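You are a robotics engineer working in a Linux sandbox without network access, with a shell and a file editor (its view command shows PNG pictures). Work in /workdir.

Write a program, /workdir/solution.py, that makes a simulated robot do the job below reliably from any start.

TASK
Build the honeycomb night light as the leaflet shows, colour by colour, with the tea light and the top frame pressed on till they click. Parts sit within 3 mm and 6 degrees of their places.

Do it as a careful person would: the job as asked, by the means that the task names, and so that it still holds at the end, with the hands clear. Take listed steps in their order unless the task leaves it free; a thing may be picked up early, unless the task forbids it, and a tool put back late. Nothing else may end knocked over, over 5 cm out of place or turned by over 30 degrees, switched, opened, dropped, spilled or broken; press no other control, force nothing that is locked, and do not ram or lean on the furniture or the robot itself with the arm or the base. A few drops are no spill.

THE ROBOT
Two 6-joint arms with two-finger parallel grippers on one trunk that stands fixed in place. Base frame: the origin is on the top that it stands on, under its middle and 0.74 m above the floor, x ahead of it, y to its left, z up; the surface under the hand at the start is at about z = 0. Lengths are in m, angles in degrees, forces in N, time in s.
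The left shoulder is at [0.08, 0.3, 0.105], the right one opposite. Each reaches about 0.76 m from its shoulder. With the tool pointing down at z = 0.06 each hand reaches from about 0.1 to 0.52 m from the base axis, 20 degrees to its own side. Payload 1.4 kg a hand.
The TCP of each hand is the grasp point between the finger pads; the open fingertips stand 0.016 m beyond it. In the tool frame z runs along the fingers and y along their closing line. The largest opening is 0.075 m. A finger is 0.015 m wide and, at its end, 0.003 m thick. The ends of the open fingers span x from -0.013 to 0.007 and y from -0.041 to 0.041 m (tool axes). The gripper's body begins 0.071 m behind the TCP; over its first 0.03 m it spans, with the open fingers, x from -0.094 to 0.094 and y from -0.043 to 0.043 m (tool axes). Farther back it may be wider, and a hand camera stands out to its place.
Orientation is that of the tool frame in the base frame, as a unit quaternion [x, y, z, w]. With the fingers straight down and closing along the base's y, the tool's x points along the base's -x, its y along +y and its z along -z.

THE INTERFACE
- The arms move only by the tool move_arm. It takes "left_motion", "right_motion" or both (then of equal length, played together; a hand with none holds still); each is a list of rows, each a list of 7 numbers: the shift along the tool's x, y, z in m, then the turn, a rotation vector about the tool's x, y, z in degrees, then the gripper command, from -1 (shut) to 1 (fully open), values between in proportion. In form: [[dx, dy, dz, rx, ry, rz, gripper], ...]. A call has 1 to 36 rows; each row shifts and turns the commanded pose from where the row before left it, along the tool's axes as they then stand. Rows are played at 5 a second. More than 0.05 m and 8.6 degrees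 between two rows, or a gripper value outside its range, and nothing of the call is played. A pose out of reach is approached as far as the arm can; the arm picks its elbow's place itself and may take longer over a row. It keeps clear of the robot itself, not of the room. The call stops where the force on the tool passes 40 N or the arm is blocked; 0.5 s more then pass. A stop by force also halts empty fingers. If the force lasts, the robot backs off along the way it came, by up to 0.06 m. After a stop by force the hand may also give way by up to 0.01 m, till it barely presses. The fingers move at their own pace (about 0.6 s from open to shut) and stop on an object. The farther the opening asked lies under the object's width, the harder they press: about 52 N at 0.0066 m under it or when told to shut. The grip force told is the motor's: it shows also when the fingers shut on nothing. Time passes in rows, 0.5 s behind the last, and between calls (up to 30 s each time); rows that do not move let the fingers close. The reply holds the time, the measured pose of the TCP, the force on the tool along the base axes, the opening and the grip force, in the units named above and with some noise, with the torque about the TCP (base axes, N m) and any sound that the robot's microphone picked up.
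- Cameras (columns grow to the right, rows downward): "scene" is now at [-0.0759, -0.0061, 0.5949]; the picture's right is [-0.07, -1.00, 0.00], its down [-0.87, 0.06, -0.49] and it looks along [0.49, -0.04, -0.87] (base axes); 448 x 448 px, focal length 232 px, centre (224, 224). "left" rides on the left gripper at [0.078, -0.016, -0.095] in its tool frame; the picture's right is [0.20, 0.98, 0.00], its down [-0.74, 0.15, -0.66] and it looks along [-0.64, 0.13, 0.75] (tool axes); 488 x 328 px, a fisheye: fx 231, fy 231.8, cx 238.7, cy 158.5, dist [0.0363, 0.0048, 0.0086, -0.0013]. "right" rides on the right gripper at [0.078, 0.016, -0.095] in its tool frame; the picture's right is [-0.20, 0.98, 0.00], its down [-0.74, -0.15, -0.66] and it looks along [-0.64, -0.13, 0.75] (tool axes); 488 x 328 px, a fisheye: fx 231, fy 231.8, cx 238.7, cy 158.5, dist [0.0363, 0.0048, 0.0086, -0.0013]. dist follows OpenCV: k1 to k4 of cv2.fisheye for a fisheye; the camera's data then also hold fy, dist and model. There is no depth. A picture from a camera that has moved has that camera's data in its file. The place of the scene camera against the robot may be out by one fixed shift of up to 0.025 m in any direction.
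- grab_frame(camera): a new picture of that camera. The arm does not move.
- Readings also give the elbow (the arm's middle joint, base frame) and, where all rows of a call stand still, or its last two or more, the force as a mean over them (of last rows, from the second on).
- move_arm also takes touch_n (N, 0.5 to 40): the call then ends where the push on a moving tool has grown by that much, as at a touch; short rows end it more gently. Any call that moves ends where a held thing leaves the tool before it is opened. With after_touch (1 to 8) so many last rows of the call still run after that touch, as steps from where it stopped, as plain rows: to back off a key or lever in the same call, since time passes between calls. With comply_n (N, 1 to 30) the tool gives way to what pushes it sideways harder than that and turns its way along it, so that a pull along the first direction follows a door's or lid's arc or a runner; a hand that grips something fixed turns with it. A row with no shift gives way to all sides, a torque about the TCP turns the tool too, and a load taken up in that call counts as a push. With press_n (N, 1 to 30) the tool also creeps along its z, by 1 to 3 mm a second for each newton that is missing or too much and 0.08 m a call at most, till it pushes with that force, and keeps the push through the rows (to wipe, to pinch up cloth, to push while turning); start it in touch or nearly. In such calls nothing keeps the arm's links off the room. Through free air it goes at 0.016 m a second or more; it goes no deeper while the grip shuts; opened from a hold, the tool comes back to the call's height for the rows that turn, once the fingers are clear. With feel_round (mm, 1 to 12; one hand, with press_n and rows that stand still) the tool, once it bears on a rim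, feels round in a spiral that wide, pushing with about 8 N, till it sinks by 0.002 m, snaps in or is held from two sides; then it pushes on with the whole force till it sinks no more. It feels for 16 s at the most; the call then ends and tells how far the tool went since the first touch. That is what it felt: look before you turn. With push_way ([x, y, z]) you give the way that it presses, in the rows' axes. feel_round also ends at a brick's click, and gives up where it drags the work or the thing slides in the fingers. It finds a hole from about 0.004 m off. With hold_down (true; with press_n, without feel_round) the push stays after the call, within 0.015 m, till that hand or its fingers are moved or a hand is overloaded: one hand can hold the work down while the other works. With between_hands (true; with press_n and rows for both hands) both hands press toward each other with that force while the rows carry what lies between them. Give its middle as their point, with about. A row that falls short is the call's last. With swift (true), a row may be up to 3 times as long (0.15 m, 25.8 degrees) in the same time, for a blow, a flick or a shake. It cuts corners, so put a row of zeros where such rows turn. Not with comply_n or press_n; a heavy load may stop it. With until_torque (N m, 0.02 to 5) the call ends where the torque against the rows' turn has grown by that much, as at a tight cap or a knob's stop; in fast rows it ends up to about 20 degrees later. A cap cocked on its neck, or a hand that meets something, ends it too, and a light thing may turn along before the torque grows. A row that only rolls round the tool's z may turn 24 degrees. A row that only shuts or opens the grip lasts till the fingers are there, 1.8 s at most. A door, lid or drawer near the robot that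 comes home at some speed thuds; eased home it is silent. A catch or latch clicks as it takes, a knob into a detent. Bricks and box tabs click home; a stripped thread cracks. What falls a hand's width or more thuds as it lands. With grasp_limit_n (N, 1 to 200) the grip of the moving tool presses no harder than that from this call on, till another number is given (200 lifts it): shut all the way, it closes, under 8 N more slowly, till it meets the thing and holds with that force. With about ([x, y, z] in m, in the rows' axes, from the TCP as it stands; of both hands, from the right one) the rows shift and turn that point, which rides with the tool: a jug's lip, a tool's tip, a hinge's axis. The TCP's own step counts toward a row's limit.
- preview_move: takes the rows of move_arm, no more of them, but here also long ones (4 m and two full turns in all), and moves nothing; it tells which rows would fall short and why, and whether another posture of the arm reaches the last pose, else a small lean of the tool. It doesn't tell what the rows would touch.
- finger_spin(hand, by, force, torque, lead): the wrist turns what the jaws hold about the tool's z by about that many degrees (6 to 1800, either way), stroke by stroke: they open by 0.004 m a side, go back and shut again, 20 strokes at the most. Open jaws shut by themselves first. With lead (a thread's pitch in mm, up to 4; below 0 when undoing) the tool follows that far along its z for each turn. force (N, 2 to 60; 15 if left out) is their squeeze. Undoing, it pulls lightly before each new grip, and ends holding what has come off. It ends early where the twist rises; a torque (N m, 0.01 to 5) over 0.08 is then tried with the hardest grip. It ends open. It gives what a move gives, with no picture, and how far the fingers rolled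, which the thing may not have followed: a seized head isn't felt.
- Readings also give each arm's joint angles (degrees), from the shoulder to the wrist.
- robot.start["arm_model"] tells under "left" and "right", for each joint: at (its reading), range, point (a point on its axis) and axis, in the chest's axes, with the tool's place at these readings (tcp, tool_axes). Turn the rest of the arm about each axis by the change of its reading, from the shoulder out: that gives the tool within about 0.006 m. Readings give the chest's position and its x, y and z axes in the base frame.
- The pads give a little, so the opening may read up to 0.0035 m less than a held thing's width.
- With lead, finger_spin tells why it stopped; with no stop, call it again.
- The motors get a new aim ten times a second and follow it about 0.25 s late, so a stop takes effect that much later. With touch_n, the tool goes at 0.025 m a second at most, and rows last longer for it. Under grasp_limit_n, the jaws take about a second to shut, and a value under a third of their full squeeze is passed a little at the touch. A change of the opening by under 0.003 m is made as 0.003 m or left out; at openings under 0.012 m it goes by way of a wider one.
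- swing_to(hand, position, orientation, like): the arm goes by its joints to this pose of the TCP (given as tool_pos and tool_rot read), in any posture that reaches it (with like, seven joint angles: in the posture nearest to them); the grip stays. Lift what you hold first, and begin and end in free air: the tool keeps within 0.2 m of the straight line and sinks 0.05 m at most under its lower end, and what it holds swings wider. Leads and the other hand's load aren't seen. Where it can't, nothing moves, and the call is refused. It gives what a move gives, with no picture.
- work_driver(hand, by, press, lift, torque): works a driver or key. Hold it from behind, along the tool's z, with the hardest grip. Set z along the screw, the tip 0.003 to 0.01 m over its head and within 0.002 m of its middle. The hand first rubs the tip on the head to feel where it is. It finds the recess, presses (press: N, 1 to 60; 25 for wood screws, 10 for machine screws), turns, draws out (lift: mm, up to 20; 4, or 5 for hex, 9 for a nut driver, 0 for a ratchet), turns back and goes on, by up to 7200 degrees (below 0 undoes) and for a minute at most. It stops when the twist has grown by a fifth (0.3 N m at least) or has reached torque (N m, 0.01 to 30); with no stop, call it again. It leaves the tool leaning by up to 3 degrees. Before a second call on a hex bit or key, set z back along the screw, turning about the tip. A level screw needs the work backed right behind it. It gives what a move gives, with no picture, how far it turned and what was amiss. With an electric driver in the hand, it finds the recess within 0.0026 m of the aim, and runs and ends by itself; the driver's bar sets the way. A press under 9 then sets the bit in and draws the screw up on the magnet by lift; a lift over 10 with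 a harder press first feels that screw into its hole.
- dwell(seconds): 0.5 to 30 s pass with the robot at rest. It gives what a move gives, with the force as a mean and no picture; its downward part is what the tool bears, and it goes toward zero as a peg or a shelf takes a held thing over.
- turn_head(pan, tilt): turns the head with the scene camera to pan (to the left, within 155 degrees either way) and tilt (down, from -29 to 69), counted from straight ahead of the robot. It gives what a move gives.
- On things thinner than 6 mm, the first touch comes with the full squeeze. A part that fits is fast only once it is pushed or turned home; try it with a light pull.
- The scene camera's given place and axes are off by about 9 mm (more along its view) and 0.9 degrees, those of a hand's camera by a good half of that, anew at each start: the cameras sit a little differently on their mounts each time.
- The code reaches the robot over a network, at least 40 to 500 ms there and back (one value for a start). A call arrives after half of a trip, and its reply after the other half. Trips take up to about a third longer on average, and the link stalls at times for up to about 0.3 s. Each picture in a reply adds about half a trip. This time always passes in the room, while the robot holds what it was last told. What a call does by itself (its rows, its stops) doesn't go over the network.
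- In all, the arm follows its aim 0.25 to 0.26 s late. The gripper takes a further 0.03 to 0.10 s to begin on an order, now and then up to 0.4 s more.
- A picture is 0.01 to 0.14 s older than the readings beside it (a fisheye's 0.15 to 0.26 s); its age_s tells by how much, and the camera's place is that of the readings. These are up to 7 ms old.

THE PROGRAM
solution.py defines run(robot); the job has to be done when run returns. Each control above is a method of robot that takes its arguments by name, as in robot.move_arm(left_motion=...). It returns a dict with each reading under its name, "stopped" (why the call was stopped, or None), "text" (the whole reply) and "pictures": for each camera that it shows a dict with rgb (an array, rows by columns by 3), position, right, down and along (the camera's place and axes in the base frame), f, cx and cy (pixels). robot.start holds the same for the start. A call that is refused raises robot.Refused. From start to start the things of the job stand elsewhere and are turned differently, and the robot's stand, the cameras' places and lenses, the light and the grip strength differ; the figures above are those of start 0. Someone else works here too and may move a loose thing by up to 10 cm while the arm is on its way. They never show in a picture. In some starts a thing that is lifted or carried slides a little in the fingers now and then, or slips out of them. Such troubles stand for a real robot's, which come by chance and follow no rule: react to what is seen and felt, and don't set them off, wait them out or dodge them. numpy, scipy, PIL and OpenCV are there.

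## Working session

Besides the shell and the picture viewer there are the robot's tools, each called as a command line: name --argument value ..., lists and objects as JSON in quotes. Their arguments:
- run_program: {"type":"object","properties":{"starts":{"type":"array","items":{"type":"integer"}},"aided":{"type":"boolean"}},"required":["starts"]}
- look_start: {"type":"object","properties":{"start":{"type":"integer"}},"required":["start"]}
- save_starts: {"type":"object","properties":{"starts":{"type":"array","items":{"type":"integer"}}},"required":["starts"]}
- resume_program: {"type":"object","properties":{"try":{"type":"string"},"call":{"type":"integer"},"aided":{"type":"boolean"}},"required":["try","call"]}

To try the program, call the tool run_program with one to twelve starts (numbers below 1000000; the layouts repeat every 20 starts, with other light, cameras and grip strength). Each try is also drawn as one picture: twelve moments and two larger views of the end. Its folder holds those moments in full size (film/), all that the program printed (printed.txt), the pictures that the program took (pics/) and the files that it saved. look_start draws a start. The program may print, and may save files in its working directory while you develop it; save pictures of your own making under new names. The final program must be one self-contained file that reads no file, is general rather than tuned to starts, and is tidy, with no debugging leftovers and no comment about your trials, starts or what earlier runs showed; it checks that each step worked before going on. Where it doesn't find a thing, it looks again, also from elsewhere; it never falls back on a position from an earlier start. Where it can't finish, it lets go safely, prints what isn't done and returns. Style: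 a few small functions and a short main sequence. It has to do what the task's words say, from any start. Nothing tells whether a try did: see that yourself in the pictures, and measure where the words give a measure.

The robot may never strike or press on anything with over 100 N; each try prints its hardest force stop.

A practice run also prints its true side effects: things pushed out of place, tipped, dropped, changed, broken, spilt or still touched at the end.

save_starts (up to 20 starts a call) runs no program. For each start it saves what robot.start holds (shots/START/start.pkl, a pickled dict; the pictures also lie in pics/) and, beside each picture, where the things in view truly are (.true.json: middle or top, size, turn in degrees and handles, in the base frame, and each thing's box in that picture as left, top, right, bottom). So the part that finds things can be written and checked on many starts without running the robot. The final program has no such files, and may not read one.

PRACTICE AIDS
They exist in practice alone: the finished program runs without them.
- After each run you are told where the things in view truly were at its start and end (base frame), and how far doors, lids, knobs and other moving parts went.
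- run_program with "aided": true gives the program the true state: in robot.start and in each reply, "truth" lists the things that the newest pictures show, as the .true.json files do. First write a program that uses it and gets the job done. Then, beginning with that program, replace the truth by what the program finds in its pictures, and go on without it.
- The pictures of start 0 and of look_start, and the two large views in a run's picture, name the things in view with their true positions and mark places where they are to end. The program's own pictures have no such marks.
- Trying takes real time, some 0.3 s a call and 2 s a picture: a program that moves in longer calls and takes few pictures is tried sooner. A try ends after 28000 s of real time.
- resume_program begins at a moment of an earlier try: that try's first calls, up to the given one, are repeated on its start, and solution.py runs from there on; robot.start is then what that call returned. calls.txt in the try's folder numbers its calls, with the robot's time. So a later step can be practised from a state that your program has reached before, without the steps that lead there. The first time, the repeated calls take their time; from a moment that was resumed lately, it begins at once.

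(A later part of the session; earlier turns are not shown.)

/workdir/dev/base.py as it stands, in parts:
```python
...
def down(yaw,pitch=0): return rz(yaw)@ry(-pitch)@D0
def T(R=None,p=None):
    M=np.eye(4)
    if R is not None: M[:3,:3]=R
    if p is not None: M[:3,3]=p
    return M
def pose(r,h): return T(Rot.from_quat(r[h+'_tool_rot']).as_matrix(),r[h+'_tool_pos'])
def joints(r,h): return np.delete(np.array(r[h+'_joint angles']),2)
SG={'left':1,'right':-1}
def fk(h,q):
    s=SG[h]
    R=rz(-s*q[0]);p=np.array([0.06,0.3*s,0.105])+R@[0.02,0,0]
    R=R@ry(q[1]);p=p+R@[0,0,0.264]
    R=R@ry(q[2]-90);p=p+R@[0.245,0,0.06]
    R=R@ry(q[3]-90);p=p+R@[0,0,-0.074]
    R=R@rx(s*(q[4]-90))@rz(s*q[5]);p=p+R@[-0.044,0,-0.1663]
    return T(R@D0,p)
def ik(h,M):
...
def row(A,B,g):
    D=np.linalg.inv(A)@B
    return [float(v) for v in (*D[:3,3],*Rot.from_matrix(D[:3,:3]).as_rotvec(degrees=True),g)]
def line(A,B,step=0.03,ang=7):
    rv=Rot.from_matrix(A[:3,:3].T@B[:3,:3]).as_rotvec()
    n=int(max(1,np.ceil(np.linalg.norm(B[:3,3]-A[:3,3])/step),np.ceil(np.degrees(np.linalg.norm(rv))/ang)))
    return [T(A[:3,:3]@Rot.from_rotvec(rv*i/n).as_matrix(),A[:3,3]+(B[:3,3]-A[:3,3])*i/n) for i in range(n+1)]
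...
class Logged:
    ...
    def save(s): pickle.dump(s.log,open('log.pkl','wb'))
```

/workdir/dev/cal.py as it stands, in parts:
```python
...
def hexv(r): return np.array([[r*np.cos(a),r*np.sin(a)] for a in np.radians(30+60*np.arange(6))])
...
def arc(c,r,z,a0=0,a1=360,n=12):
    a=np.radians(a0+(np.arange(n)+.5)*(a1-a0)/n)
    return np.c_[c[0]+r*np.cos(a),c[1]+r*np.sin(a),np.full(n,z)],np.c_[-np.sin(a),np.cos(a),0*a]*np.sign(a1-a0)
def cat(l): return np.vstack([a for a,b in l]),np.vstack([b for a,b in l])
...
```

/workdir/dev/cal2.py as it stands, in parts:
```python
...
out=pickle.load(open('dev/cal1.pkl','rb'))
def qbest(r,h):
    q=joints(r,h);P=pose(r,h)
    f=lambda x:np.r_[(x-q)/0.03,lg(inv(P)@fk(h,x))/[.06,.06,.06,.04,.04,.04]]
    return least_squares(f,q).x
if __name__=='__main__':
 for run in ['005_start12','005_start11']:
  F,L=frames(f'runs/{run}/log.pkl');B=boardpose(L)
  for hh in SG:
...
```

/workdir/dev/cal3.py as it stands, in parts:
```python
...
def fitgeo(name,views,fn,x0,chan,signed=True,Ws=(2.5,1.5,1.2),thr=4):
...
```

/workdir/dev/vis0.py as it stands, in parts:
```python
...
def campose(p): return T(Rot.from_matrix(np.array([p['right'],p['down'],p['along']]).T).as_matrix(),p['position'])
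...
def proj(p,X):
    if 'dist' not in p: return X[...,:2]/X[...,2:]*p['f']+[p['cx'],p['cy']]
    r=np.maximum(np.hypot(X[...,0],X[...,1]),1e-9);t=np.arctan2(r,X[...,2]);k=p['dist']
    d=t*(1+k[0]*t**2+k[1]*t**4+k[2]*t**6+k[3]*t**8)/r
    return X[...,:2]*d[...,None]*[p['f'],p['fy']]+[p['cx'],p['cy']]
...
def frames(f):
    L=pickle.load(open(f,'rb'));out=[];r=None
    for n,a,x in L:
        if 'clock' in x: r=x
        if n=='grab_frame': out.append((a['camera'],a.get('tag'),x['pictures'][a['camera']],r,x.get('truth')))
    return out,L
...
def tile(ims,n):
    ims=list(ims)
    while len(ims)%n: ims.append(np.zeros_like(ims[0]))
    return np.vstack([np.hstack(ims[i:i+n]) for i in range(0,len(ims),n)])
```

View /workdir/v/a.png

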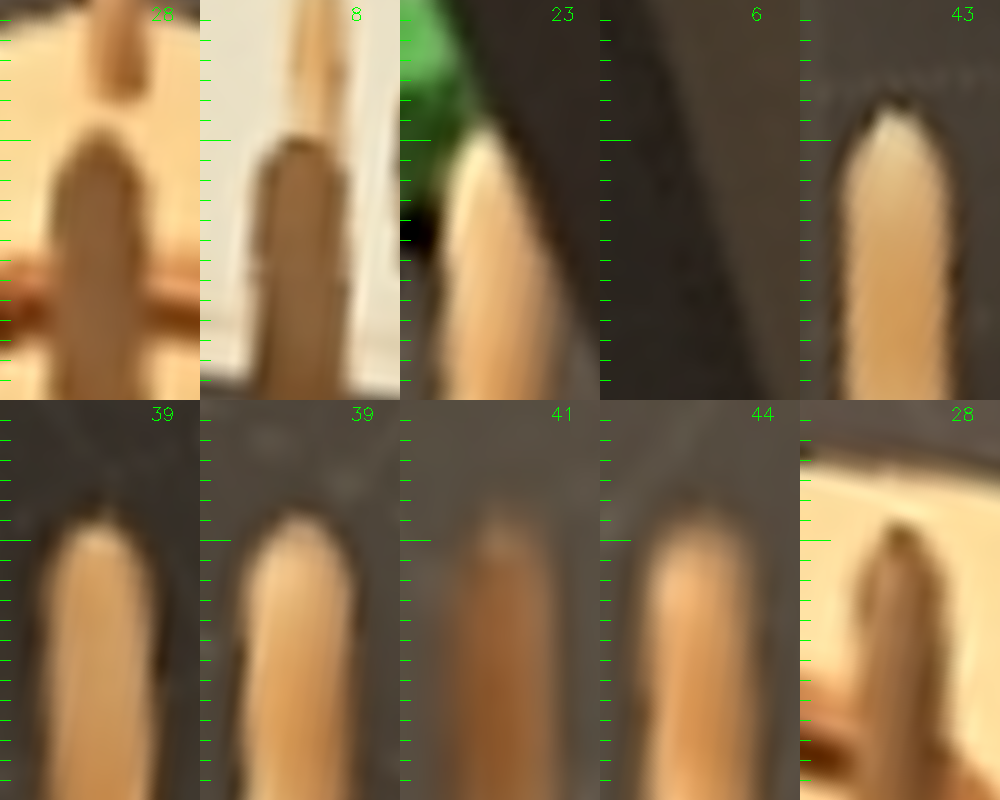

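```bash
cd /workdir
cat > dev/reach.py <<'EOF'
from base import *
import json
LO=np.array([-148,-88,2,-88,2,-118]);HI=np.array([173,118,175,88,178,118])
def margin(h,M):
    q=ik(h,M)
    return -99 if np.isnan(q).any() else min((q-LO).min(),(HI-q).min(),q[2]-20)
for i in range(20):
    t=json.load(open(f'shots/{i}/pics/000_scene.true.json'))['things'][0]
    c=np.array(t['centre'][:2]);y0=t['yaw']+90
    s='%2d %s '%(i,c)
    for h in SG:
        s+=' | '
        for side in (0,120,-120,60,180,-60):
            a=np.radians(side+y0);p=c+.0476*np.array([np.cos(a),np.sin(a)])
            ok=[pt for pt in range(0,40,2) for d in (90,-90) if min(margin(h,T(down(side+y0+d,pt),[*p,z])) for z in (.04,.11))>4]
            s+='%3s'%(min(ok) if ok else '-')
        ok=[pt for pt in range(0,40,2) for d in range(-180,180,30) if min(margin(h,T(down(d,pt),[*c,z])) for z in (.05,.115))>4]
        s+=' c%3s'%(min(ok) if ok else '-')
    print(s)
EOF
python3 dev/reach.py
```

```text
 0 [ 0.304 -0.029]  |   8  0  8  2  0  - c  0 |   2  0  0  0  0  0 c  0
 1 [0.343 0.005]  |  10  0  6  2  0 24 c  0 |  10  8  0  -  0  4 c  0
 2 [ 0.296 -0.177]  |  32  - 36 22 22  - c 26 |   0  0  0  0  0  0 c  0
 3 [ 0.368 -0.013]  |  16  0 10  6  2  - c  8 |  12  8  0 32  0  4 c  0
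 4 [ 0.344 -0.074]  |  22  0 16 10  8  - c 14 |   0  0  0  0  0  0 c  0
 5 [ 0.359 -0.033]  |  16  0 12  8  6  - c 10 |   8  4  0 14  0  2 c  0
 6 [ 0.341 -0.04 ]  |  16  0 12  6  4  - c 10 |   4  2  0  0  0  0 c  0
 7 [ 0.348 -0.029]  |  16  0 10  6  2  - c  8 |   6  4  0 16  0  2 c  0
 8 [ 0.355 -0.044]  |  18  0 14  8  6  - c 10 |   6  2  0  0  0  2 c  0
 9 [ 0.339 -0.025]  |  14  0  8  6  2  - c  0 |   6  4  0 16  0  0 c  0
10 [ 0.306 -0.065]  |  14  0 12  6  4  - c  8 |   0  0  0  0  0  0 c  0
11 [ 0.3   -0.025]  |   8  0  6  2  0  - c  0 |   2  0  0  0  0  0 c  0
12 [0.301 0.019]  |   2  0  2  0  0  0 c  0 |   8  6  0  -  0  0 c  0
13 [ 0.356 -0.042]  |  20  0 12  8  6  - c 10 |   6  4  0 12  0  0 c  0
14 [ 0.36  -0.049]  |  20  0 14 10  6  - c 12 |   6  4  0  0  0  2 c  0
15 [0.34  0.007]  |   8  0  6  2  0 22 c  0 |  10  8  0  -  0  4 c  0
16 [ 0.346 -0.046]  |  16  0 14  8  6  - c 10 |   4  2  0  0  0  0 c  0
17 [ 0.344 -0.038]  |  16  0 12  6  4  - c 10 |   6  2  0  0  0  0 c  0
18 [ 0.339 -0.01 ]  |  12  0  8  4  0  - c  0 |   8  6  0 24  0  2 c  0
19 [ 0.362 -0.051]  |  20  0 16 10  8  - c 12 |   6  4  0  0  0  2 c  0
```

```bash
cd /workdir; cat > solution.py <<'EOF'
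import sys; sys.path.insert(0,'/workdir/dev')
from base import *
def run(robot):
    robot=Logged(robot); r=robot.start
    C={h:pose(r,h) for h in SG}
    q0=np.array([5,32,72,70,95,30.])
    def play(qs,**k):
        nonlocal r
        m={}
        for h in SG:
            Ls=[C[h]]+[fk(h,q) for q in qs];C[h]=Ls[-1]
            m[h+'_motion']=[row(a,b,-0.5) for a,b in zip(Ls,Ls[1:])]
        r=robot.move_arm(**m,**k)
    qa=joints(r,'left')
    play([qa+(q0-qa)*(i+1)/8 for i in range(8)])
    band=np.array([.6,1.5,1.3,1,.9,.8])
    robot.tag='ramp'
    for s in list(np.arange(0,1.8,.15))+list(np.arange(1.8,-2.2,-.15))+list(np.arange(-2.2,1.2,.15)):
        play([q0+s*band])
    play([q0])
    robot.tag='pulse'
    for j in range(6):
        for s in [1,1.25,1.5,1.5,1.75,2,-1,-1.25,-1.5]:
            play([q0+s*band*np.eye(6)[j],q0])
    robot.tag='degauss'
    rng=np.random.default_rng(0)
    for k in range(8):
        q=q0+rng.normal(0,1,6)
        play([q+band*a*(-1)**i for i,a in enumerate(np.linspace(1.5,0.5,8)) for _ in range(1+k//4)]+[q])
    robot.save()
EOF
cat > dev/an1.py <<'EOF'
from cal2 import *
import sys
def cmdtrace(L,h):
    C=pose(L[0][2],h);out=[]
    for n,a,r in L[1:]:
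        if n!='move_arm' or h+'_motion' not in a:continue
        for w in a[h+'_motion']: C=C@T(Rot.from_rotvec(w[3:6],degrees=True).as_matrix(),w[:3])
        out.append((a['tag'],ik(h,C),qbest(r,h),r))
    return out
def plot(series,w=300,h=200,yl=(-3,3),title=''):
    im=np.full((h,w,3),255,np.uint8);n=max(len(s) for s,c in series)
    for y in np.arange(np.ceil(yl[0]),yl[1]): cv2.line(im,(0,int(h*(yl[1]-y)/(yl[1]-yl[0]))),(w,int(h*(yl[1]-y)/(yl[1]-yl[0]))),(220,220,220) if y else (120,120,120))
    for s,c in series:
        pts=np.c_[np.arange(len(s))*(w-4)/n+2,h*(yl[1]-np.array(s))/(yl[1]-yl[0])]
        cv2.polylines(im,[(pts*16).astype(np.int32)],False,c,1,cv2.LINE_AA,4)
    cv2.putText(im,title,(3,12),0,.4,(0,0,0));cv2.rectangle(im,(0,0),(w-1,h-1),(0,0,0));return im
if __name__=='__main__':
  q0=np.array([5,32,72,70,95,30.]);ims=[]
  for run in sys.argv[1:]:
    L=pickle.load(open(f'runs/{run}/log.pkl','rb'))
    for h in SG:
        o=cmdtrace(L,h)
        c=np.array([x[1] for x in o if x[0]=='ramp'])-q0;q=np.array([x[2] for x in o if x[0]=='ramp'])-q0
        for j in range(6): ims.append(plot([(c[:,j],(200,0,0)),(q[:,j],(0,0,200)),(c[:,j]-q[:,j],(0,150,0))],title=f'{run} {h} J{j+1}',h=220,yl=(-3,3) if j in(1,2) else (-2,2)))
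        k=[i for i,x in enumerate(o) if x[0]=='pulse']
        print(run,h)
        if h=='left':
          for j in range(6): print('  pulse J',j+1,'%.2f'%(o[k[j*9]-1][2][j]-q0[j]),np.array([o[i][2][j]-o[i-1][2][j] for i in k[j*9:j*9+9]]))
        e=np.array([x[2]-x[1] for x in o if x[0]=='degauss']);print('  degauss',e[:4].mean(0),e[:4].std(0),'\n         ',e[4:].mean(0),e[4:].std(0))
  cv2.imwrite('v/a.png',tile(ims,6))
EOF
```

```text
(no output)
```

run_program --starts '[0,21,42]'

```text
start 0: the program crashed; ended at 111 s after 119 calls; force stops 0; side effects: none; picture: runs/007_start0/film.png
truly, at the start (base frame, m): dowelled hexagon plate middle [0.304, -0.029, 0.051], turned -87.0 degrees; blue drilled bar middle [0.238, 0.143, 0.031], turned 3.0 degrees; blue drilled bar middle [0.362, -0.152, 0.031], turned 3.0 degrees; blue drilled bar middle [0.343, 0.248, 0.031], turned 3.0 degrees; green drilled bar middle [0.35, 0.098, 0.031], turned 3.0 degrees; green drilled bar middle [0.236, 0.193, 0.031], turned 3.0 degrees; green drilled bar middle [0.254, -0.207, 0.031], turned 3.0 degrees; yellow drilled bar middle [0.234, 0.243, 0.031], turned 3.0 degrees; yellow drilled bar middle [0.364, -0.202, 0.031], turned 3.0 degrees; yellow drilled bar middle [0.348, 0.148, 0.031], turned 3.0 degrees; red drilled bar middle [0.252, -0.157, 0.031], turned 3.0 degrees; red drilled bar middle [0.346, 0.198, 0.031], turned 3.0 degrees; red drilled bar middle [0.24, 0.093, 0.031], turned 3.0 degrees; battery tea light middle [0.269, 0.304, 0.038], turned -87.0 degrees; hexagon top frame middle [0.317, -0.317, 0.032], turned -87.0 degrees; black craft board middle [0.304, -0.029, 0.014], turned -87.0 degrees
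truly, at the end (base frame, m): dowelled hexagon plate middle [0.304, -0.029, 0.051], turned -87.0 degrees; blue drilled bar middle [0.238, 0.143, 0.031], turned 3.0 degrees; blue drilled bar middle [0.362, -0.152, 0.031], turned 3.0 degrees; blue drilled bar middle [0.343, 0.248, 0.031], turned 3.0 degrees; green drilled bar middle [0.35, 0.098, 0.031], turned 3.0 degrees; green drilled bar middle [0.236, 0.193, 0.031], turned 3.0 degrees; green drilled bar middle [0.254, -0.207, 0.031], turned 3.0 degrees; yellow drilled bar middle [0.234, 0.243, 0.031], turned 3.0 degrees; yellow drilled bar middle [0.364, -0.202, 0.031], turned 3.0 degrees; yellow drilled bar middle [0.348, 0.148, 0.031], turned 3.0 degrees; red drilled bar middle [0.252, -0.157, 0.031], turned 3.0 degrees; red drilled bar middle [0.346, 0.198, 0.031], turned 3.0 degrees; red drilled bar middle [0.24, 0.093, 0.031], turned 3.0 degrees; battery tea light middle [0.269, 0.304, 0.038], turned -87.0 degrees; hexagon top frame middle [0.317, -0.317, 0.032], turned -87.0 degrees; honeycomb night light leaflet middle [0.595, -0.045, 0.133], turned -89.0 degrees
Traceback (most recent call last):
  File "solution.py", line 29, in run
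    play([q+band*a*(-1)**i for i,a in enumerate(np.linspace(1.5,0.5,8)) for _ in range(1+k//4)]+[q])
    ~~~~^^^^^^^^^^^^^^^^^^^^^^^^^^^^^^^^^^^^^^^^^^^^^^^^^^^^^^^^^^^^^^^^^^^^^^^^^^^^^^^^^^^^^^^^^^^^
  File "solution.py", line 13, in play
    r=robot.move_arm(**m,**k)
  File "/workdir/dev/base.py", line 52, in f
    r=getattr(s.robot,n)(**k);s.log.append((n,dict(k,tag=s.tag),r));return r
Refused: row 2 steps farther than a row can; nothing moved

start 21: the program crashed; ended at 113 s after 119 calls; force stops 0; side effects: none; picture: runs/007_start21/film.png
truly, at the start (base frame, m): dowelled hexagon plate middle [0.343, 0.005, 0.051], turned -91.0 degrees; blue drilled bar middle [0.288, 0.18, 0.031], turned -1.0 degrees; blue drilled bar middle [0.393, -0.121, 0.031], turned -1.0 degrees; blue drilled bar middle [0.399, 0.279, 0.031], turned -1.0 degrees; green drilled bar middle [0.397, 0.129, 0.031], turned -1.0 degrees; green drilled bar middle [0.289, 0.23, 0.031], turned -1.0 degrees; green drilled bar middle [0.282, -0.169, 0.031], turned -1.0 degrees; yellow drilled bar middle [0.289, 0.28, 0.031], turned -1.0 degrees; yellow drilled bar middle [0.392, -0.171, 0.031], turned -1.0 degrees; yellow drilled bar middle [0.398, 0.179, 0.031], turned -1.0 degrees; red drilled bar middle [0.283, -0.119, 0.031], turned -1.0 degrees; red drilled bar middle [0.399, 0.229, 0.031], turned -1.0 degrees; red drilled bar middle [0.287, 0.13, 0.031], turned -1.0 degrees; battery tea light middle [0.328, 0.34, 0.038], turned -91.0 degrees; hexagon top frame middle [0.339, -0.283, 0.032], turned -91.0 degrees; black craft board middle [0.343, 0.005, 0.014], turned -91.0 degrees
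truly, at the end (base frame, m): dowelled hexagon plate middle [0.343, 0.005, 0.051], turned -91.0 degrees; blue drilled bar middle [0.288, 0.18, 0.031], turned -1.0 degrees; blue drilled bar middle [0.393, -0.121, 0.031], turned -1.0 degrees; blue drilled bar middle [0.399, 0.279, 0.031], turned -1.0 degrees; green drilled bar middle [0.397, 0.129, 0.031], turned -1.0 degrees; green drilled bar middle [0.289, 0.23, 0.031], turned -1.0 degrees; green drilled bar middle [0.282, -0.169, 0.031], turned -1.0 degrees; yellow drilled bar middle [0.289, 0.28, 0.031], turned -1.0 degrees; yellow drilled bar middle [0.392, -0.171, 0.031], turned -1.0 degrees; yellow drilled bar middle [0.398, 0.179, 0.031], turned -1.0 degrees; red drilled bar middle [0.283, -0.119, 0.031], turned -1.0 degrees; red drilled bar middle [0.399, 0.229, 0.031], turned -1.0 degrees; red drilled bar middle [0.287, 0.13, 0.031], turned -1.0 degrees; battery tea light middle [0.328, 0.34, 0.038], turned -91.0 degrees; hexagon top frame middle [0.339, -0.283, 0.032], turned -91.0 degrees; honeycomb night light leaflet middle [0.639, -0.075, 0.133], turned -90.0 degrees
Traceback (most recent call last):
  File "solution.py", line 29, in run
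    play([q+band*a*(-1)**i for i,a in enumerate(np.linspace(1.5,0.5,8)) for _ in range(1+k//4)]+[q])
    ~~~~^^^^^^^^^^^^^^^^^^^^^^^^^^^^^^^^^^^^^^^^^^^^^^^^^^^^^^^^^^^^^^^^^^^^^^^^^^^^^^^^^^^^^^^^^^^^
  File "solution.py", line 13, in play
    r=robot.move_arm(**m,**k)
  File "/workdir/dev/base.py", line 52, in f
    r=getattr(s.robot,n)(**k);s.log.append((n,dict(k,tag=s.tag),r));return r
Refused: row 2 steps farther than a row can; nothing moved

start 42: the program crashed; ended at 111 s after 119 calls; force stops 0; side effects: none; picture: runs/007_start42/film.png
truly, at the start (base frame, m): dowelled hexagon plate middle [0.296, -0.177, 0.051], turned -89.0 degrees; blue drilled bar middle [0.234, -0.003, 0.031], turned 1.0 degrees; blue drilled bar middle [0.35, -0.3, 0.031], turned 1.0 degrees; blue drilled bar middle [0.342, 0.099, 0.031], turned 1.0 degrees; green drilled bar middle [0.345, -0.051, 0.031], turned 1.0 degrees; green drilled bar middle [0.233, 0.047, 0.031], turned 1.0 degrees; green drilled bar middle [0.241, -0.353, 0.031], turned 1.0 degrees; yellow drilled bar middle [0.232, 0.097, 0.031], turned 1.0 degrees; yellow drilled bar middle [0.351, -0.35, 0.031], turned 1.0 degrees; yellow drilled bar middle [0.344, -0.001, 0.031], turned 1.0 degrees; red drilled bar middle [0.24, -0.303, 0.031], turned 1.0 degrees; red drilled bar middle [0.343, 0.049, 0.031], turned 1.0 degrees; red drilled bar middle [0.235, -0.053, 0.031], turned 1.0 degrees; battery tea light middle [0.268, 0.158, 0.038], turned -89.0 degrees; hexagon top frame middle [0.302, -0.465, 0.032], turned -89.0 degrees; black craft board middle [0.296, -0.177, 0.014], turned -89.0 degrees
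truly, at the end (base frame, m): dowelled hexagon plate middle [0.296, -0.177, 0.051], turned -89.0 degrees; blue drilled bar middle [0.234, -0.003, 0.031], turned 1.0 degrees; blue drilled bar middle [0.35, -0.3, 0.031], turned 1.0 degrees; blue drilled bar middle [0.342, 0.099, 0.031], turned 1.0 degrees; green drilled bar middle [0.345, -0.051, 0.031], turned 1.0 degrees; green drilled bar middle [0.233, 0.047, 0.031], turned 1.0 degrees; green drilled bar middle [0.241, -0.353, 0.031], turned 1.0 degrees; yellow drilled bar middle [0.232, 0.097, 0.031], turned 1.0 degrees; yellow drilled bar middle [0.351, -0.35, 0.031], turned 1.0 degrees; yellow drilled bar middle [0.344, -0.001, 0.031], turned 1.0 degrees; red drilled bar middle [0.24, -0.303, 0.031], turned 1.0 degrees; red drilled bar middle [0.343, 0.049, 0.031], turned 1.0 degrees; red drilled bar middle [0.235, -0.053, 0.031], turned 1.0 degrees; battery tea light middle [0.268, 0.158, 0.038], turned -89.0 degrees; hexagon top frame middle [0.302, -0.465, 0.032], turned -89.0 degrees; black craft board middle [0.296, -0.177, 0.014], turned -89.0 degrees
Traceback (most recent call last):
  File "solution.py", line 29, in run
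    play([q+band*a*(-1)**i for i,a in enumerate(np.linspace(1.5,0.5,8)) for _ in range(1+k//4)]+[q])
    ~~~~^^^^^^^^^^^^^^^^^^^^^^^^^^^^^^^^^^^^^^^^^^^^^^^^^^^^^^^^^^^^^^^^^^^^^^^^^^^^^^^^^^^^^^^^^^^^
  File "solution.py", line 13, in play
    r=robot.move_arm(**m,**k)
  File "/workdir/dev/base.py", line 52, in f
    r=getattr(s.robot,n)(**k);s.log.append((n,dict(k,tag=s.tag),r));return r
Refused: row 2 steps farther than a row can; nothing moved
```

```bash
cd /workdir; python3 dev/an1.py 007_start0 007_start21 007_start42
```

```text
Traceback (most recent call last):
  File "/workdir/dev/an1.py", line 20, in <module>
    L=pickle.load(open(f'runs/{run}/log.pkl','rb'))
                  ~~~~^^^^^^^^^^^^^^^^^^^^^^^^^^^^
FileNotFoundError: [Errno 2] No such file or directory: 'runs/007_start0/log.pkl'
```

View /workdir/v/a.png

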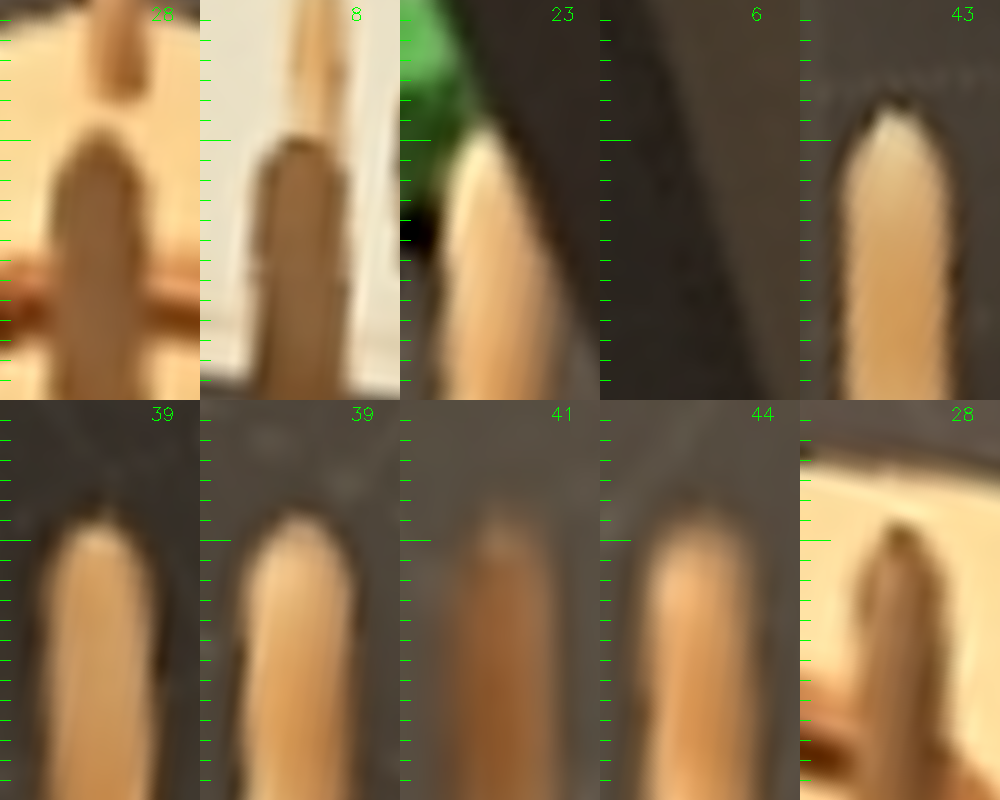

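```bash
cd /workdir; python3 - <<'EOF'
s=open('solution.py').read()
s=s.replace("q+band*a*(-1)**i","q+band*[1,1,-1,1,1,1]*a*(-1)**i")
s=s.replace("def run(robot):\n    robot=Logged(robot); r=robot.start","def run(robot):\n    robot=Logged(robot)\n    try: main(robot)\n    finally: robot.save()\ndef main(robot):\n    r=robot.start")
open('solution.py','w').write(s)
EOF
```

```text
(no output)
```

run_program --starts '[0,21,42]' --aided true

```text
start 0: the program ran to its end; ended at 136 s after 126 calls; force stops 0; side effects: none; picture: runs/008_start0/film.png
truly, at the start (base frame, m): dowelled hexagon plate middle [0.304, -0.029, 0.051], turned -87.0 degrees; blue drilled bar middle [0.238, 0.143, 0.031], turned 3.0 degrees; blue drilled bar middle [0.362, -0.152, 0.031], turned 3.0 degrees; blue drilled bar middle [0.343, 0.248, 0.031], turned 3.0 degrees; green drilled bar middle [0.35, 0.098, 0.031], turned 3.0 degrees; green drilled bar middle [0.236, 0.193, 0.031], turned 3.0 degrees; green drilled bar middle [0.254, -0.207, 0.031], turned 3.0 degrees; yellow drilled bar middle [0.234, 0.243, 0.031], turned 3.0 degrees; yellow drilled bar middle [0.364, -0.202, 0.031], turned 3.0 degrees; yellow drilled bar middle [0.348, 0.148, 0.031], turned 3.0 degrees; red drilled bar middle [0.252, -0.157, 0.031], turned 3.0 degrees; red drilled bar middle [0.346, 0.198, 0.031], turned 3.0 degrees; red drilled bar middle [0.24, 0.093, 0.031], turned 3.0 degrees; battery tea light middle [0.269, 0.304, 0.038], turned -87.0 degrees; hexagon top frame middle [0.317, -0.317, 0.032], turned -87.0 degrees; black craft board middle [0.304, -0.029, 0.014], turned -87.0 degrees
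truly, at the end (base frame, m): dowelled hexagon plate middle [0.304, -0.029, 0.051], turned -87.0 degrees; blue drilled bar middle [0.238, 0.143, 0.031], turned 3.0 degrees; blue drilled bar middle [0.362, -0.152, 0.031], turned 3.0 degrees; blue drilled bar middle [0.343, 0.248, 0.031], turned 3.0 degrees; green drilled bar middle [0.35, 0.098, 0.031], turned 3.0 degrees; green drilled bar middle [0.236, 0.193, 0.031], turned 3.0 degrees; green drilled bar middle [0.254, -0.207, 0.031], turned 3.0 degrees; yellow drilled bar middle [0.234, 0.243, 0.031], turned 3.0 degrees; yellow drilled bar middle [0.364, -0.202, 0.031], turned 3.0 degrees; yellow drilled bar middle [0.348, 0.148, 0.031], turned 3.0 degrees; red drilled bar middle [0.252, -0.157, 0.031], turned 3.0 degrees; red drilled bar middle [0.346, 0.198, 0.031], turned 3.0 degrees; red drilled bar middle [0.24, 0.093, 0.031], turned 3.0 degrees; battery tea light middle [0.269, 0.304, 0.038], turned -87.0 degrees; hexagon top frame middle [0.317, -0.317, 0.032], turned -87.0 degrees; honeycomb night light leaflet middle [0.595, -0.045, 0.133], turned -89.0 degrees

start 21: the program ran to its end; ended at 139 s after 126 calls; force stops 0; side effects: none; picture: runs/008_start21/film.png
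truly, at the start (base frame, m): dowelled hexagon plate middle [0.343, 0.005, 0.051], turned -91.0 degrees; blue drilled bar middle [0.288, 0.18, 0.031], turned -1.0 degrees; blue drilled bar middle [0.393, -0.121, 0.031], turned -1.0 degrees; blue drilled bar middle [0.399, 0.279, 0.031], turned -1.0 degrees; green drilled bar middle [0.397, 0.129, 0.031], turned -1.0 degrees; green drilled bar middle [0.289, 0.23, 0.031], turned -1.0 degrees; green drilled bar middle [0.282, -0.169, 0.031], turned -1.0 degrees; yellow drilled bar middle [0.289, 0.28, 0.031], turned -1.0 degrees; yellow drilled bar middle [0.392, -0.171, 0.031], turned -1.0 degrees; yellow drilled bar middle [0.398, 0.179, 0.031], turned -1.0 degrees; red drilled bar middle [0.283, -0.119, 0.031], turned -1.0 degrees; red drilled bar middle [0.399, 0.229, 0.031], turned -1.0 degrees; red drilled bar middle [0.287, 0.13, 0.031], turned -1.0 degrees; battery tea light middle [0.328, 0.34, 0.038], turned -91.0 degrees; hexagon top frame middle [0.339, -0.283, 0.032], turned -91.0 degrees; black craft board middle [0.343, 0.005, 0.014], turned -91.0 degrees
truly, at the end (base frame, m): dowelled hexagon plate middle [0.343, 0.005, 0.051], turned -91.0 degrees; blue drilled bar middle [0.288, 0.18, 0.031], turned -1.0 degrees; blue drilled bar middle [0.393, -0.121, 0.031], turned -1.0 degrees; blue drilled bar middle [0.399, 0.279, 0.031], turned -1.0 degrees; green drilled bar middle [0.397, 0.129, 0.031], turned -1.0 degrees; green drilled bar middle [0.289, 0.23, 0.031], turned -1.0 degrees; green drilled bar middle [0.282, -0.169, 0.031], turned -1.0 degrees; yellow drilled bar middle [0.289, 0.28, 0.031], turned -1.0 degrees; yellow drilled bar middle [0.392, -0.171, 0.031], turned -1.0 degrees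; yellow drilled bar middle [0.398, 0.179, 0.031], turned -1.0 degrees; red drilled bar middle [0.283, -0.119, 0.031], turned -1.0 degrees; red drilled bar middle [0.399, 0.229, 0.031], turned -1.0 degrees; red drilled bar middle [0.287, 0.13, 0.031], turned -1.0 degrees; battery tea light middle [0.328, 0.34, 0.038], turned -91.0 degrees; hexagon top frame middle [0.339, -0.283, 0.032], turned -91.0 degrees; honeycomb night light leaflet middle [0.639, -0.075, 0.133], turned -90.0 degrees

start 42: the program ran to its end; ended at 137 s after 126 calls; force stops 0; side effects: none; picture: runs/008_start42/film.png
truly, at the start (base frame, m): dowelled hexagon plate middle [0.296, -0.177, 0.051], turned -89.0 degrees; blue drilled bar middle [0.234, -0.003, 0.031], turned 1.0 degrees; blue drilled bar middle [0.35, -0.3, 0.031], turned 1.0 degrees; blue drilled bar middle [0.342, 0.099, 0.031], turned 1.0 degrees; green drilled bar middle [0.345, -0.051, 0.031], turned 1.0 degrees; green drilled bar middle [0.233, 0.047, 0.031], turned 1.0 degrees; green drilled bar middle [0.241, -0.353, 0.031], turned 1.0 degrees; yellow drilled bar middle [0.232, 0.097, 0.031], turned 1.0 degrees; yellow drilled bar middle [0.351, -0.35, 0.031], turned 1.0 degrees; yellow drilled bar middle [0.344, -0.001, 0.031], turned 1.0 degrees; red drilled bar middle [0.24, -0.303, 0.031], turned 1.0 degrees; red drilled bar middle [0.343, 0.049, 0.031], turned 1.0 degrees; red drilled bar middle [0.235, -0.053, 0.031], turned 1.0 degrees; battery tea light middle [0.268, 0.158, 0.038], turned -89.0 degrees; hexagon top frame middle [0.302, -0.465, 0.032], turned -89.0 degrees; black craft board middle [0.296, -0.177, 0.014], turned -89.0 degrees
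truly, at the end (base frame, m): dowelled hexagon plate middle [0.296, -0.177, 0.051], turned -89.0 degrees; blue drilled bar middle [0.234, -0.003, 0.031], turned 1.0 degrees; blue drilled bar middle [0.35, -0.3, 0.031], turned 1.0 degrees; blue drilled bar middle [0.342, 0.099, 0.031], turned 1.0 degrees; green drilled bar middle [0.345, -0.051, 0.031], turned 1.0 degrees; green drilled bar middle [0.233, 0.047, 0.031], turned 1.0 degrees; green drilled bar middle [0.241, -0.353, 0.031], turned 1.0 degrees; yellow drilled bar middle [0.232, 0.097, 0.031], turned 1.0 degrees; yellow drilled bar middle [0.351, -0.35, 0.031], turned 1.0 degrees; yellow drilled bar middle [0.344, -0.001, 0.031], turned 1.0 degrees; red drilled bar middle [0.24, -0.303, 0.031], turned 1.0 degrees; red drilled bar middle [0.343, 0.049, 0.031], turned 1.0 degrees; red drilled bar middle [0.235, -0.053, 0.031], turned 1.0 degrees; battery tea light middle [0.268, 0.158, 0.038], turned -89.0 degrees; hexagon top frame middle [0.302, -0.465, 0.032], turned -89.0 degrees; black craft board middle [0.296, -0.177, 0.014], turned -89.0 degrees
```

```bash
cd /workdir; python3 dev/an1.py 008_start0 008_start21 008_start42
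```

```text
008_start0 left
  pulse J 1 0.00 [-0.03 -0.01 -0.05  0.00  0.22 -0.09 -0.08 -0.01 -0.01]
  pulse J 2 0.55 [ 0.01 -0.02  0.00  0.00 -0.03 -0.00  0.01 -0.02 -0.16]
  pulse J 3 0.40 [ 0.18 -0.01  0.00  0.02  0.10  0.30 -0.54 -0.00 -0.32]
  pulse J 4 0.28 [-0.00  0.01  0.02  0.08  0.22  0.17 -0.48 -0.02 -0.37]
  pulse J 5 0.28 [ 0.07  0.00 -0.02  0.01  0.06  0.01 -0.20 -0.05 -0.12]
  pulse J 6 0.08 [ 0.04 -0.01  0.00  0.01  0.17  0.11 -0.32  0.02 -0.18]
  degauss [-0.06 -0.01  0.11  0.03  0.30  0.03] [ 0.10  0.51  0.38  0.17  0.07  0.24] 
          [-0.01  0.14  0.39  0.02  0.04 -0.06] [ 0.04  0.17  0.26  0.17  0.01  0.06]
008_start0 right
  degauss [-0.08 -0.14  0.30 -0.03  0.11  0.06] [ 0.08  0.48  0.41  0.44  0.03  0.15] 
          [ 0.03  0.17  0.13  0.06  0.00  0.00] [ 0.06  0.09  0.13  0.05  0.05  0.12]
008_start21 left
  pulse J 1 -0.06 [ 0.04 -0.06 -0.00  0.03 -0.02  0.00  0.11 -0.15 -0.01]
  pulse J 2 0.51 [-0.01  0.00  0.00 -0.01  0.02  0.01  0.01 -0.04 -0.33]
  pulse J 3 0.48 [-0.05 -0.01 -0.01 -0.04 -0.00 -0.01 -0.25 -0.34 -0.12]
  pulse J 4 0.06 [ 0.01  0.03  0.07  0.09  0.08  0.14 -0.00 -0.09 -0.13]
  pulse J 5 0.30 [-0.01 -0.01  0.01  0.01  0.01  0.07 -0.25 -0.24 -0.08]
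  pulse J 6 0.24 [-0.03  0.02  0.00  0.05 -0.05  0.07 -0.07 -0.01 -0.09]
  degauss [-0.10 -0.04  0.25  0.09  0.23  0.05] [ 0.10  0.51  0.48  0.38  0.02  0.24] 
          [-0.03  0.13  0.40  0.01  0.07  0.04] [ 0.06  0.03  0.18  0.15  0.07  0.06]
008_start21 right
  degauss [-0.10 -0.06  0.39  0.02  0.15 -0.01] [ 0.12  0.53  0.17  0.27  0.06  0.28] 
          [-0.03  0.21  0.09  0.10 -0.01  0.09] [ 0.08  0.05  0.34  0.17  0.03  0.06]
008_start42 left
  pulse J 1 0.05 [-0.02 -0.03 -0.02  0.04  0.04 -0.00 -0.13 -0.04 -0.06]
  pulse J 2 0.32 [ 0.00 -0.01  0.01  0.09  0.03  0.24 -0.01 -0.06 -0.72]
  pulse J 3 0.41 [-0.03  0.31 -0.06  0.17  0.19  0.13 -0.18 -0.72 -0.21]
  pulse J 4 0.10 [ 0.00 -0.00 -0.01  0.10  0.10 -0.03 -0.19 -0.04 -0.08]
  pulse J 5 0.20 [ 0.01 -0.02  0.02 -0.01 -0.00 -0.01  0.00 -0.06 -0.07]
  pulse J 6 0.13 [ 0.03 -0.04  0.00 -0.01  0.06  0.02 -0.01 -0.10 -0.07]
  degauss [-0.13  0.08  0.11  0.01  0.46 -0.03] [ 0.05  0.44  0.33  0.23  0.08  0.22] 
          [ 0.04  0.28  0.37  0.03  0.01  0.04] [ 0.07  0.20  0.32  0.14  0.05  0.05]
008_start42 right
  degauss [-0.09 -0.12  0.10  0.10  0.17 -0.02] [ 0.05  0.51  0.43  0.24  0.08  0.22] 
          [ 0.14  0.17  0.13  0.10  0.02  0.08] [ 0.03  0.16  0.20  0.12  0.05  0.03]
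```

View /workdir/v/a.png

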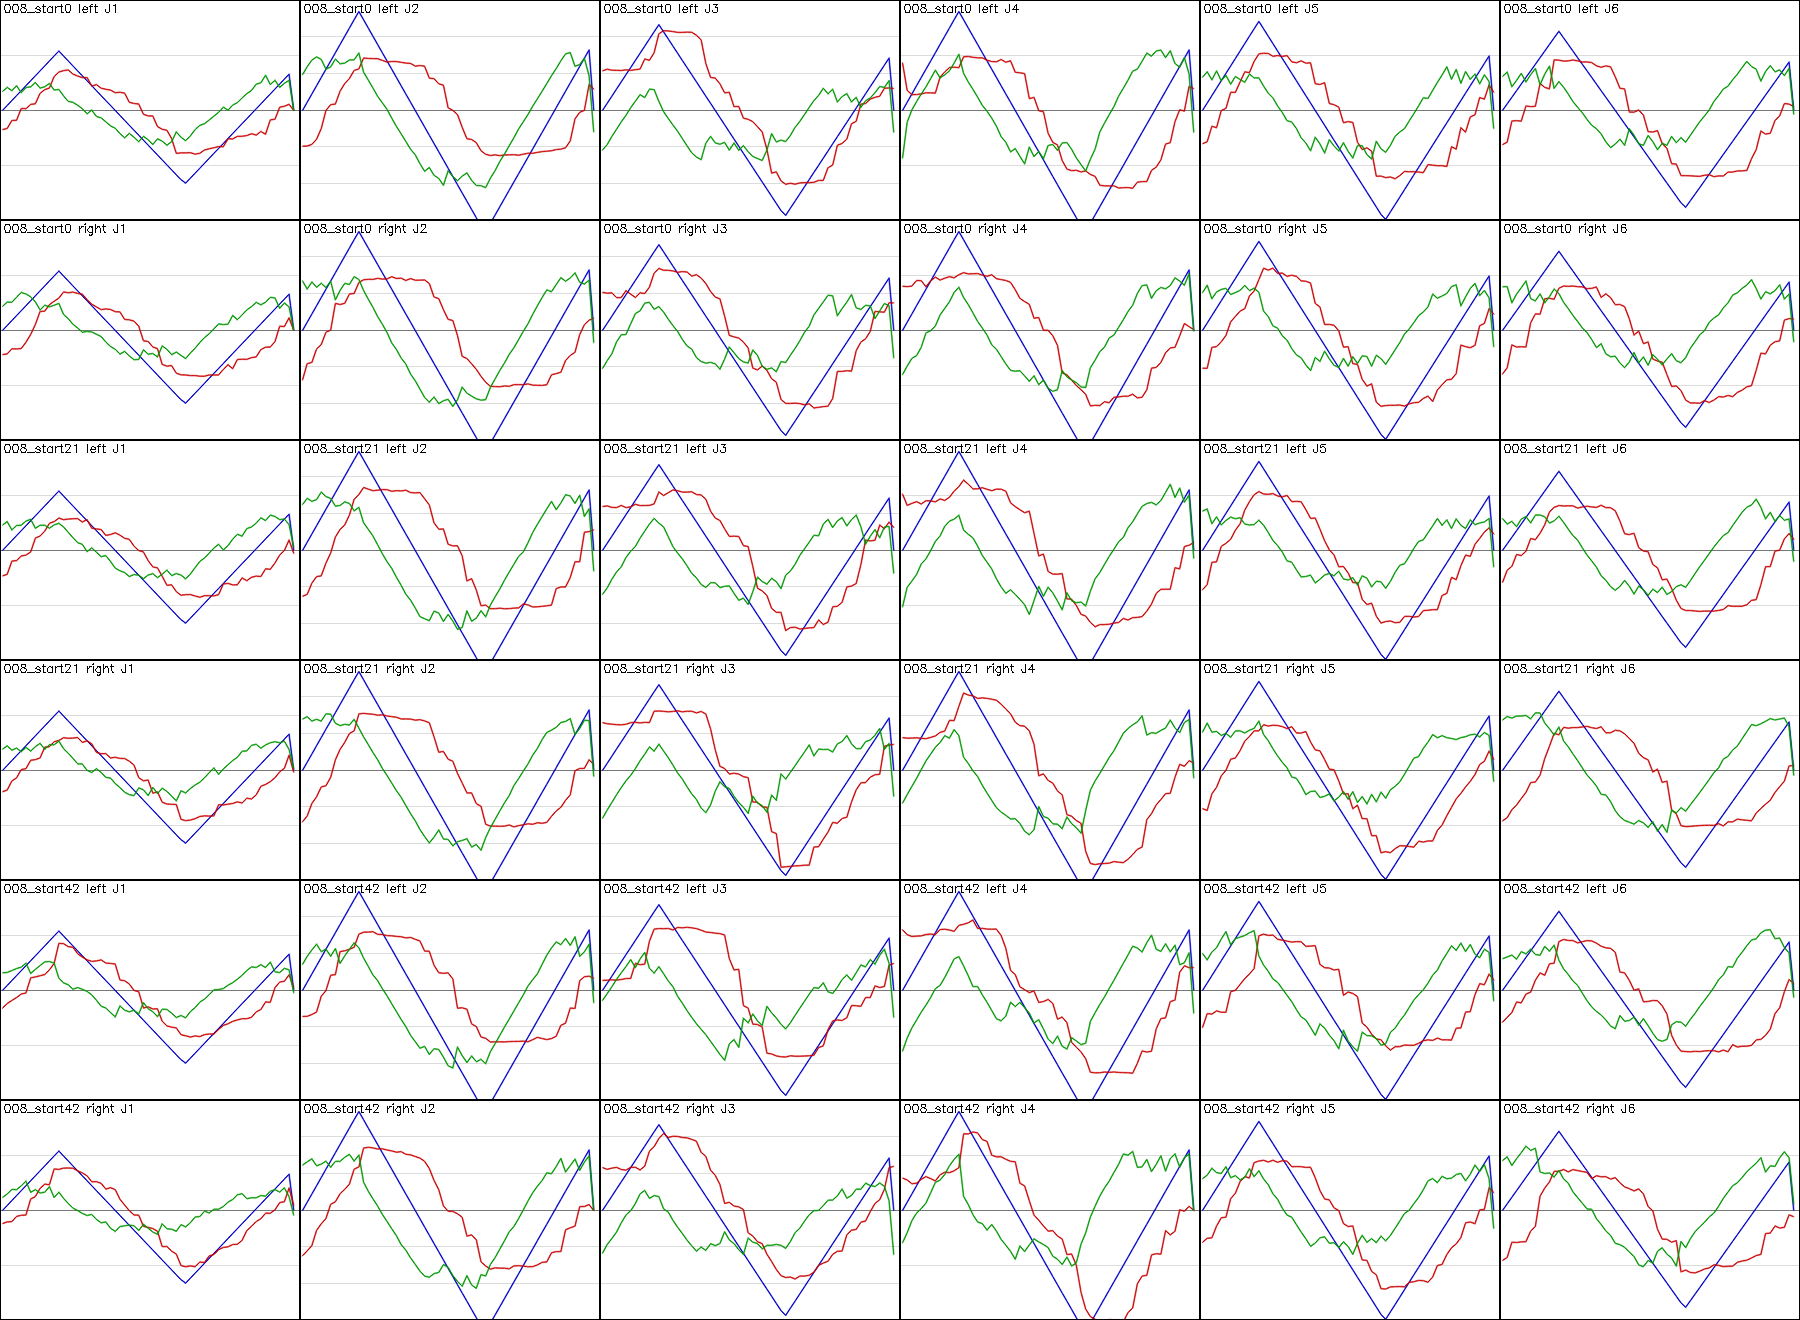

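```bash
cd /workdir
cat > dev/cal4.py <<'EOF'
from cal3 import *
def tips(p):
    g=cv2.GaussianBlur(p['rgb'].max(2).astype(np.float32),(0,0),0.7)
    z=4;g=cv2.resize(g,None,fx=z,fy=z,interpolation=cv2.INTER_CUBIC)
    out=[]
    for a,b in ((130,240),(240,350)):
        w=g[95*z:175*z,a*z:b*z];t,m=cv2.threshold(w.astype(np.uint8),0,1,cv2.THRESH_BINARY_INV+cv2.THRESH_OTSU)
        n,lab,st,_=cv2.connectedComponentsWithStats(m);k=1+st[1:,4].argmax();v,u=np.nonzero(lab==k)
        s=v<v.min()+4*z
        out.append([(u[s].mean()+.5)/z-.5+a,(v[s].mean()+.5)/z-.5+95])
    return np.array(out)
for run in ['005_start12','005_start11']:
  F,L=frames(f'runs/{run}/log.pkl')
  V=[(p,out[run,i]) for i,(h,tag,p,r,_) in enumerate(F) if h=='right' and tag=='thing']
  def links(x,ks,z):
    l=[]
    for k in ks:
        R=T(rz(k*60+90),[x[3]+.04763*np.cos(k*np.pi/3),x[4]+.04763*np.sin(k*np.pi/3),0])
        P,Tn=cat([(np.c_[np.linspace(-.018,.018,8),np.full(8,s*x[1]),np.full(8,z)],np.tile([-s,0,0.],(8,1))) for s in (1,-1)]+([arc((s*x[0],0),x[1],z,-s*90,-s*90+180) for s in (1,-1)] if k%2==0 else []))
        l.append((app(R,P),Tn@R[:3,:3].T))
    return cat(l)
  fitgeo('upper l r z cx cy',V,lambda x,e:links(x,(0,2,4),x[2]),[29.5,7.5,18,0,-288],[1,0,0])
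  fitgeo('lower l r z cx cy',V,lambda x,e:links(x,(1,3,5),x[2]),[29.5,7.5,13,0,-288],[1,0,0])
  fitgeo('holes s r z',V,lambda x,e:cat([arc(c+x[3:5],x[1],x[2]) for c in hexv(x[0])]),[55,2.5,18,0,-288],[-1,0,0])
  V=[(p,out[run,i]) for i,(h,tag,p,r,_) in enumerate(F) if h=='left' and tag=='thing']
  fitgeo('light r z',V,lambda x,e:arc(x[2:4],x[0],x[1],n=40),[18.5,18,-20,335],[0,1,0],Ws=(4,3,2,1))
  for i in (0,1,23,24):
    h,tag,p,r,_=F[i];X=inv(pose(r,h))@campose(p);uv=tips(p);g=r[h+'_finger_gap']
    x=least_squares(lambda x:(proj(p,app(inv(X),np.array([[0,-g/2-.001,0],[0,g/2+.001,0]])+x/1000))-uv).ravel(),[0,0,16.])
    print(h,g,uv.ravel(),x.x,x.fun)
F,L=frames(f'runs/005_start12/log.pkl')
a=cv2.resize(F[9][2]['rgb'][0:110,60:400,::-1],None,fx=4,fy=4,interpolation=cv2.INTER_CUBIC)
b=cv2.resize(np.hstack([F[7][2]['rgb'][50:170,150:330,::-1],F[30][2]['rgb'][60:180,180:260,::-1],F[21][2]['rgb'][20:140,60:140,::-1]]),None,fx=4,fy=4,interpolation=cv2.INTER_CUBIC)
cv2.imwrite('v/a.png',(255*(np.vstack([a,b])/255.)**.6).astype(np.uint8))
EOF
python3 dev/cal4.py
```

```text
upper l r z cx cy [  29.29    8.14   18.04   -0.03 -287.98] 513 0.10
lower l r z cx cy [  29.50    8.16   12.91   -0.02 -288.03] 213 0.09
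holes s r z [  55.02    2.56   18.05   -0.06 -288.00] 325 0.14
light r z [ 18.56  19.00 -19.93 334.96] 178 0.13
right 0.0751 [ 212.33   96.49  307.87  120.12] [-17.55  15.00  77.70] [  3.71  19.41  -2.75 -19.13]
right 0.0489 [ 219.42   96.48  284.13  123.30] [-18.90   7.57  79.42] [  3.49  18.59  -2.88 -18.30]
left 0.0751 [ 164.53  110.15  290.65  132.39] [ 6.65 -7.43 20.26] [-0.03  0.20  0.04 -0.21]
left 0.0489 [ 185.82  113.06  271.06  128.33] [ 7.73 -7.43 19.00] [-0.04  0.27  0.05 -0.28]
upper l r z cx cy [  29.31    8.21   18.02   -0.02 -287.99] 525 0.13
lower l r z cx cy [  29.50    8.23   12.93   -0.04 -288.05] 214 0.10
holes s r z [  54.99    2.41   18.10   -0.10 -287.99] 330 0.15
light r z [ 18.58  19.33 -20.11 334.96] 186 0.15
right 0.075 [ 214.23   96.47  306.08  121.86] [-22.62  14.99  84.78] [  3.81  20.01  -2.89 -19.72]
right 0.049 [ 221.24   96.48  283.41  125.07] [-24.75   7.63  87.62] [  3.58  19.22  -2.99 -18.95]
left 0.075 [ 174.65  114.60  304.85  138.31] [  7.40   0.61  13.99] [-0.07  0.45  0.10 -0.48]
left 0.049 [ 197.16  118.11  285.15  134.37] [  8.28   0.50  13.20] [-0.06  0.39  0.08 -0.41]
```

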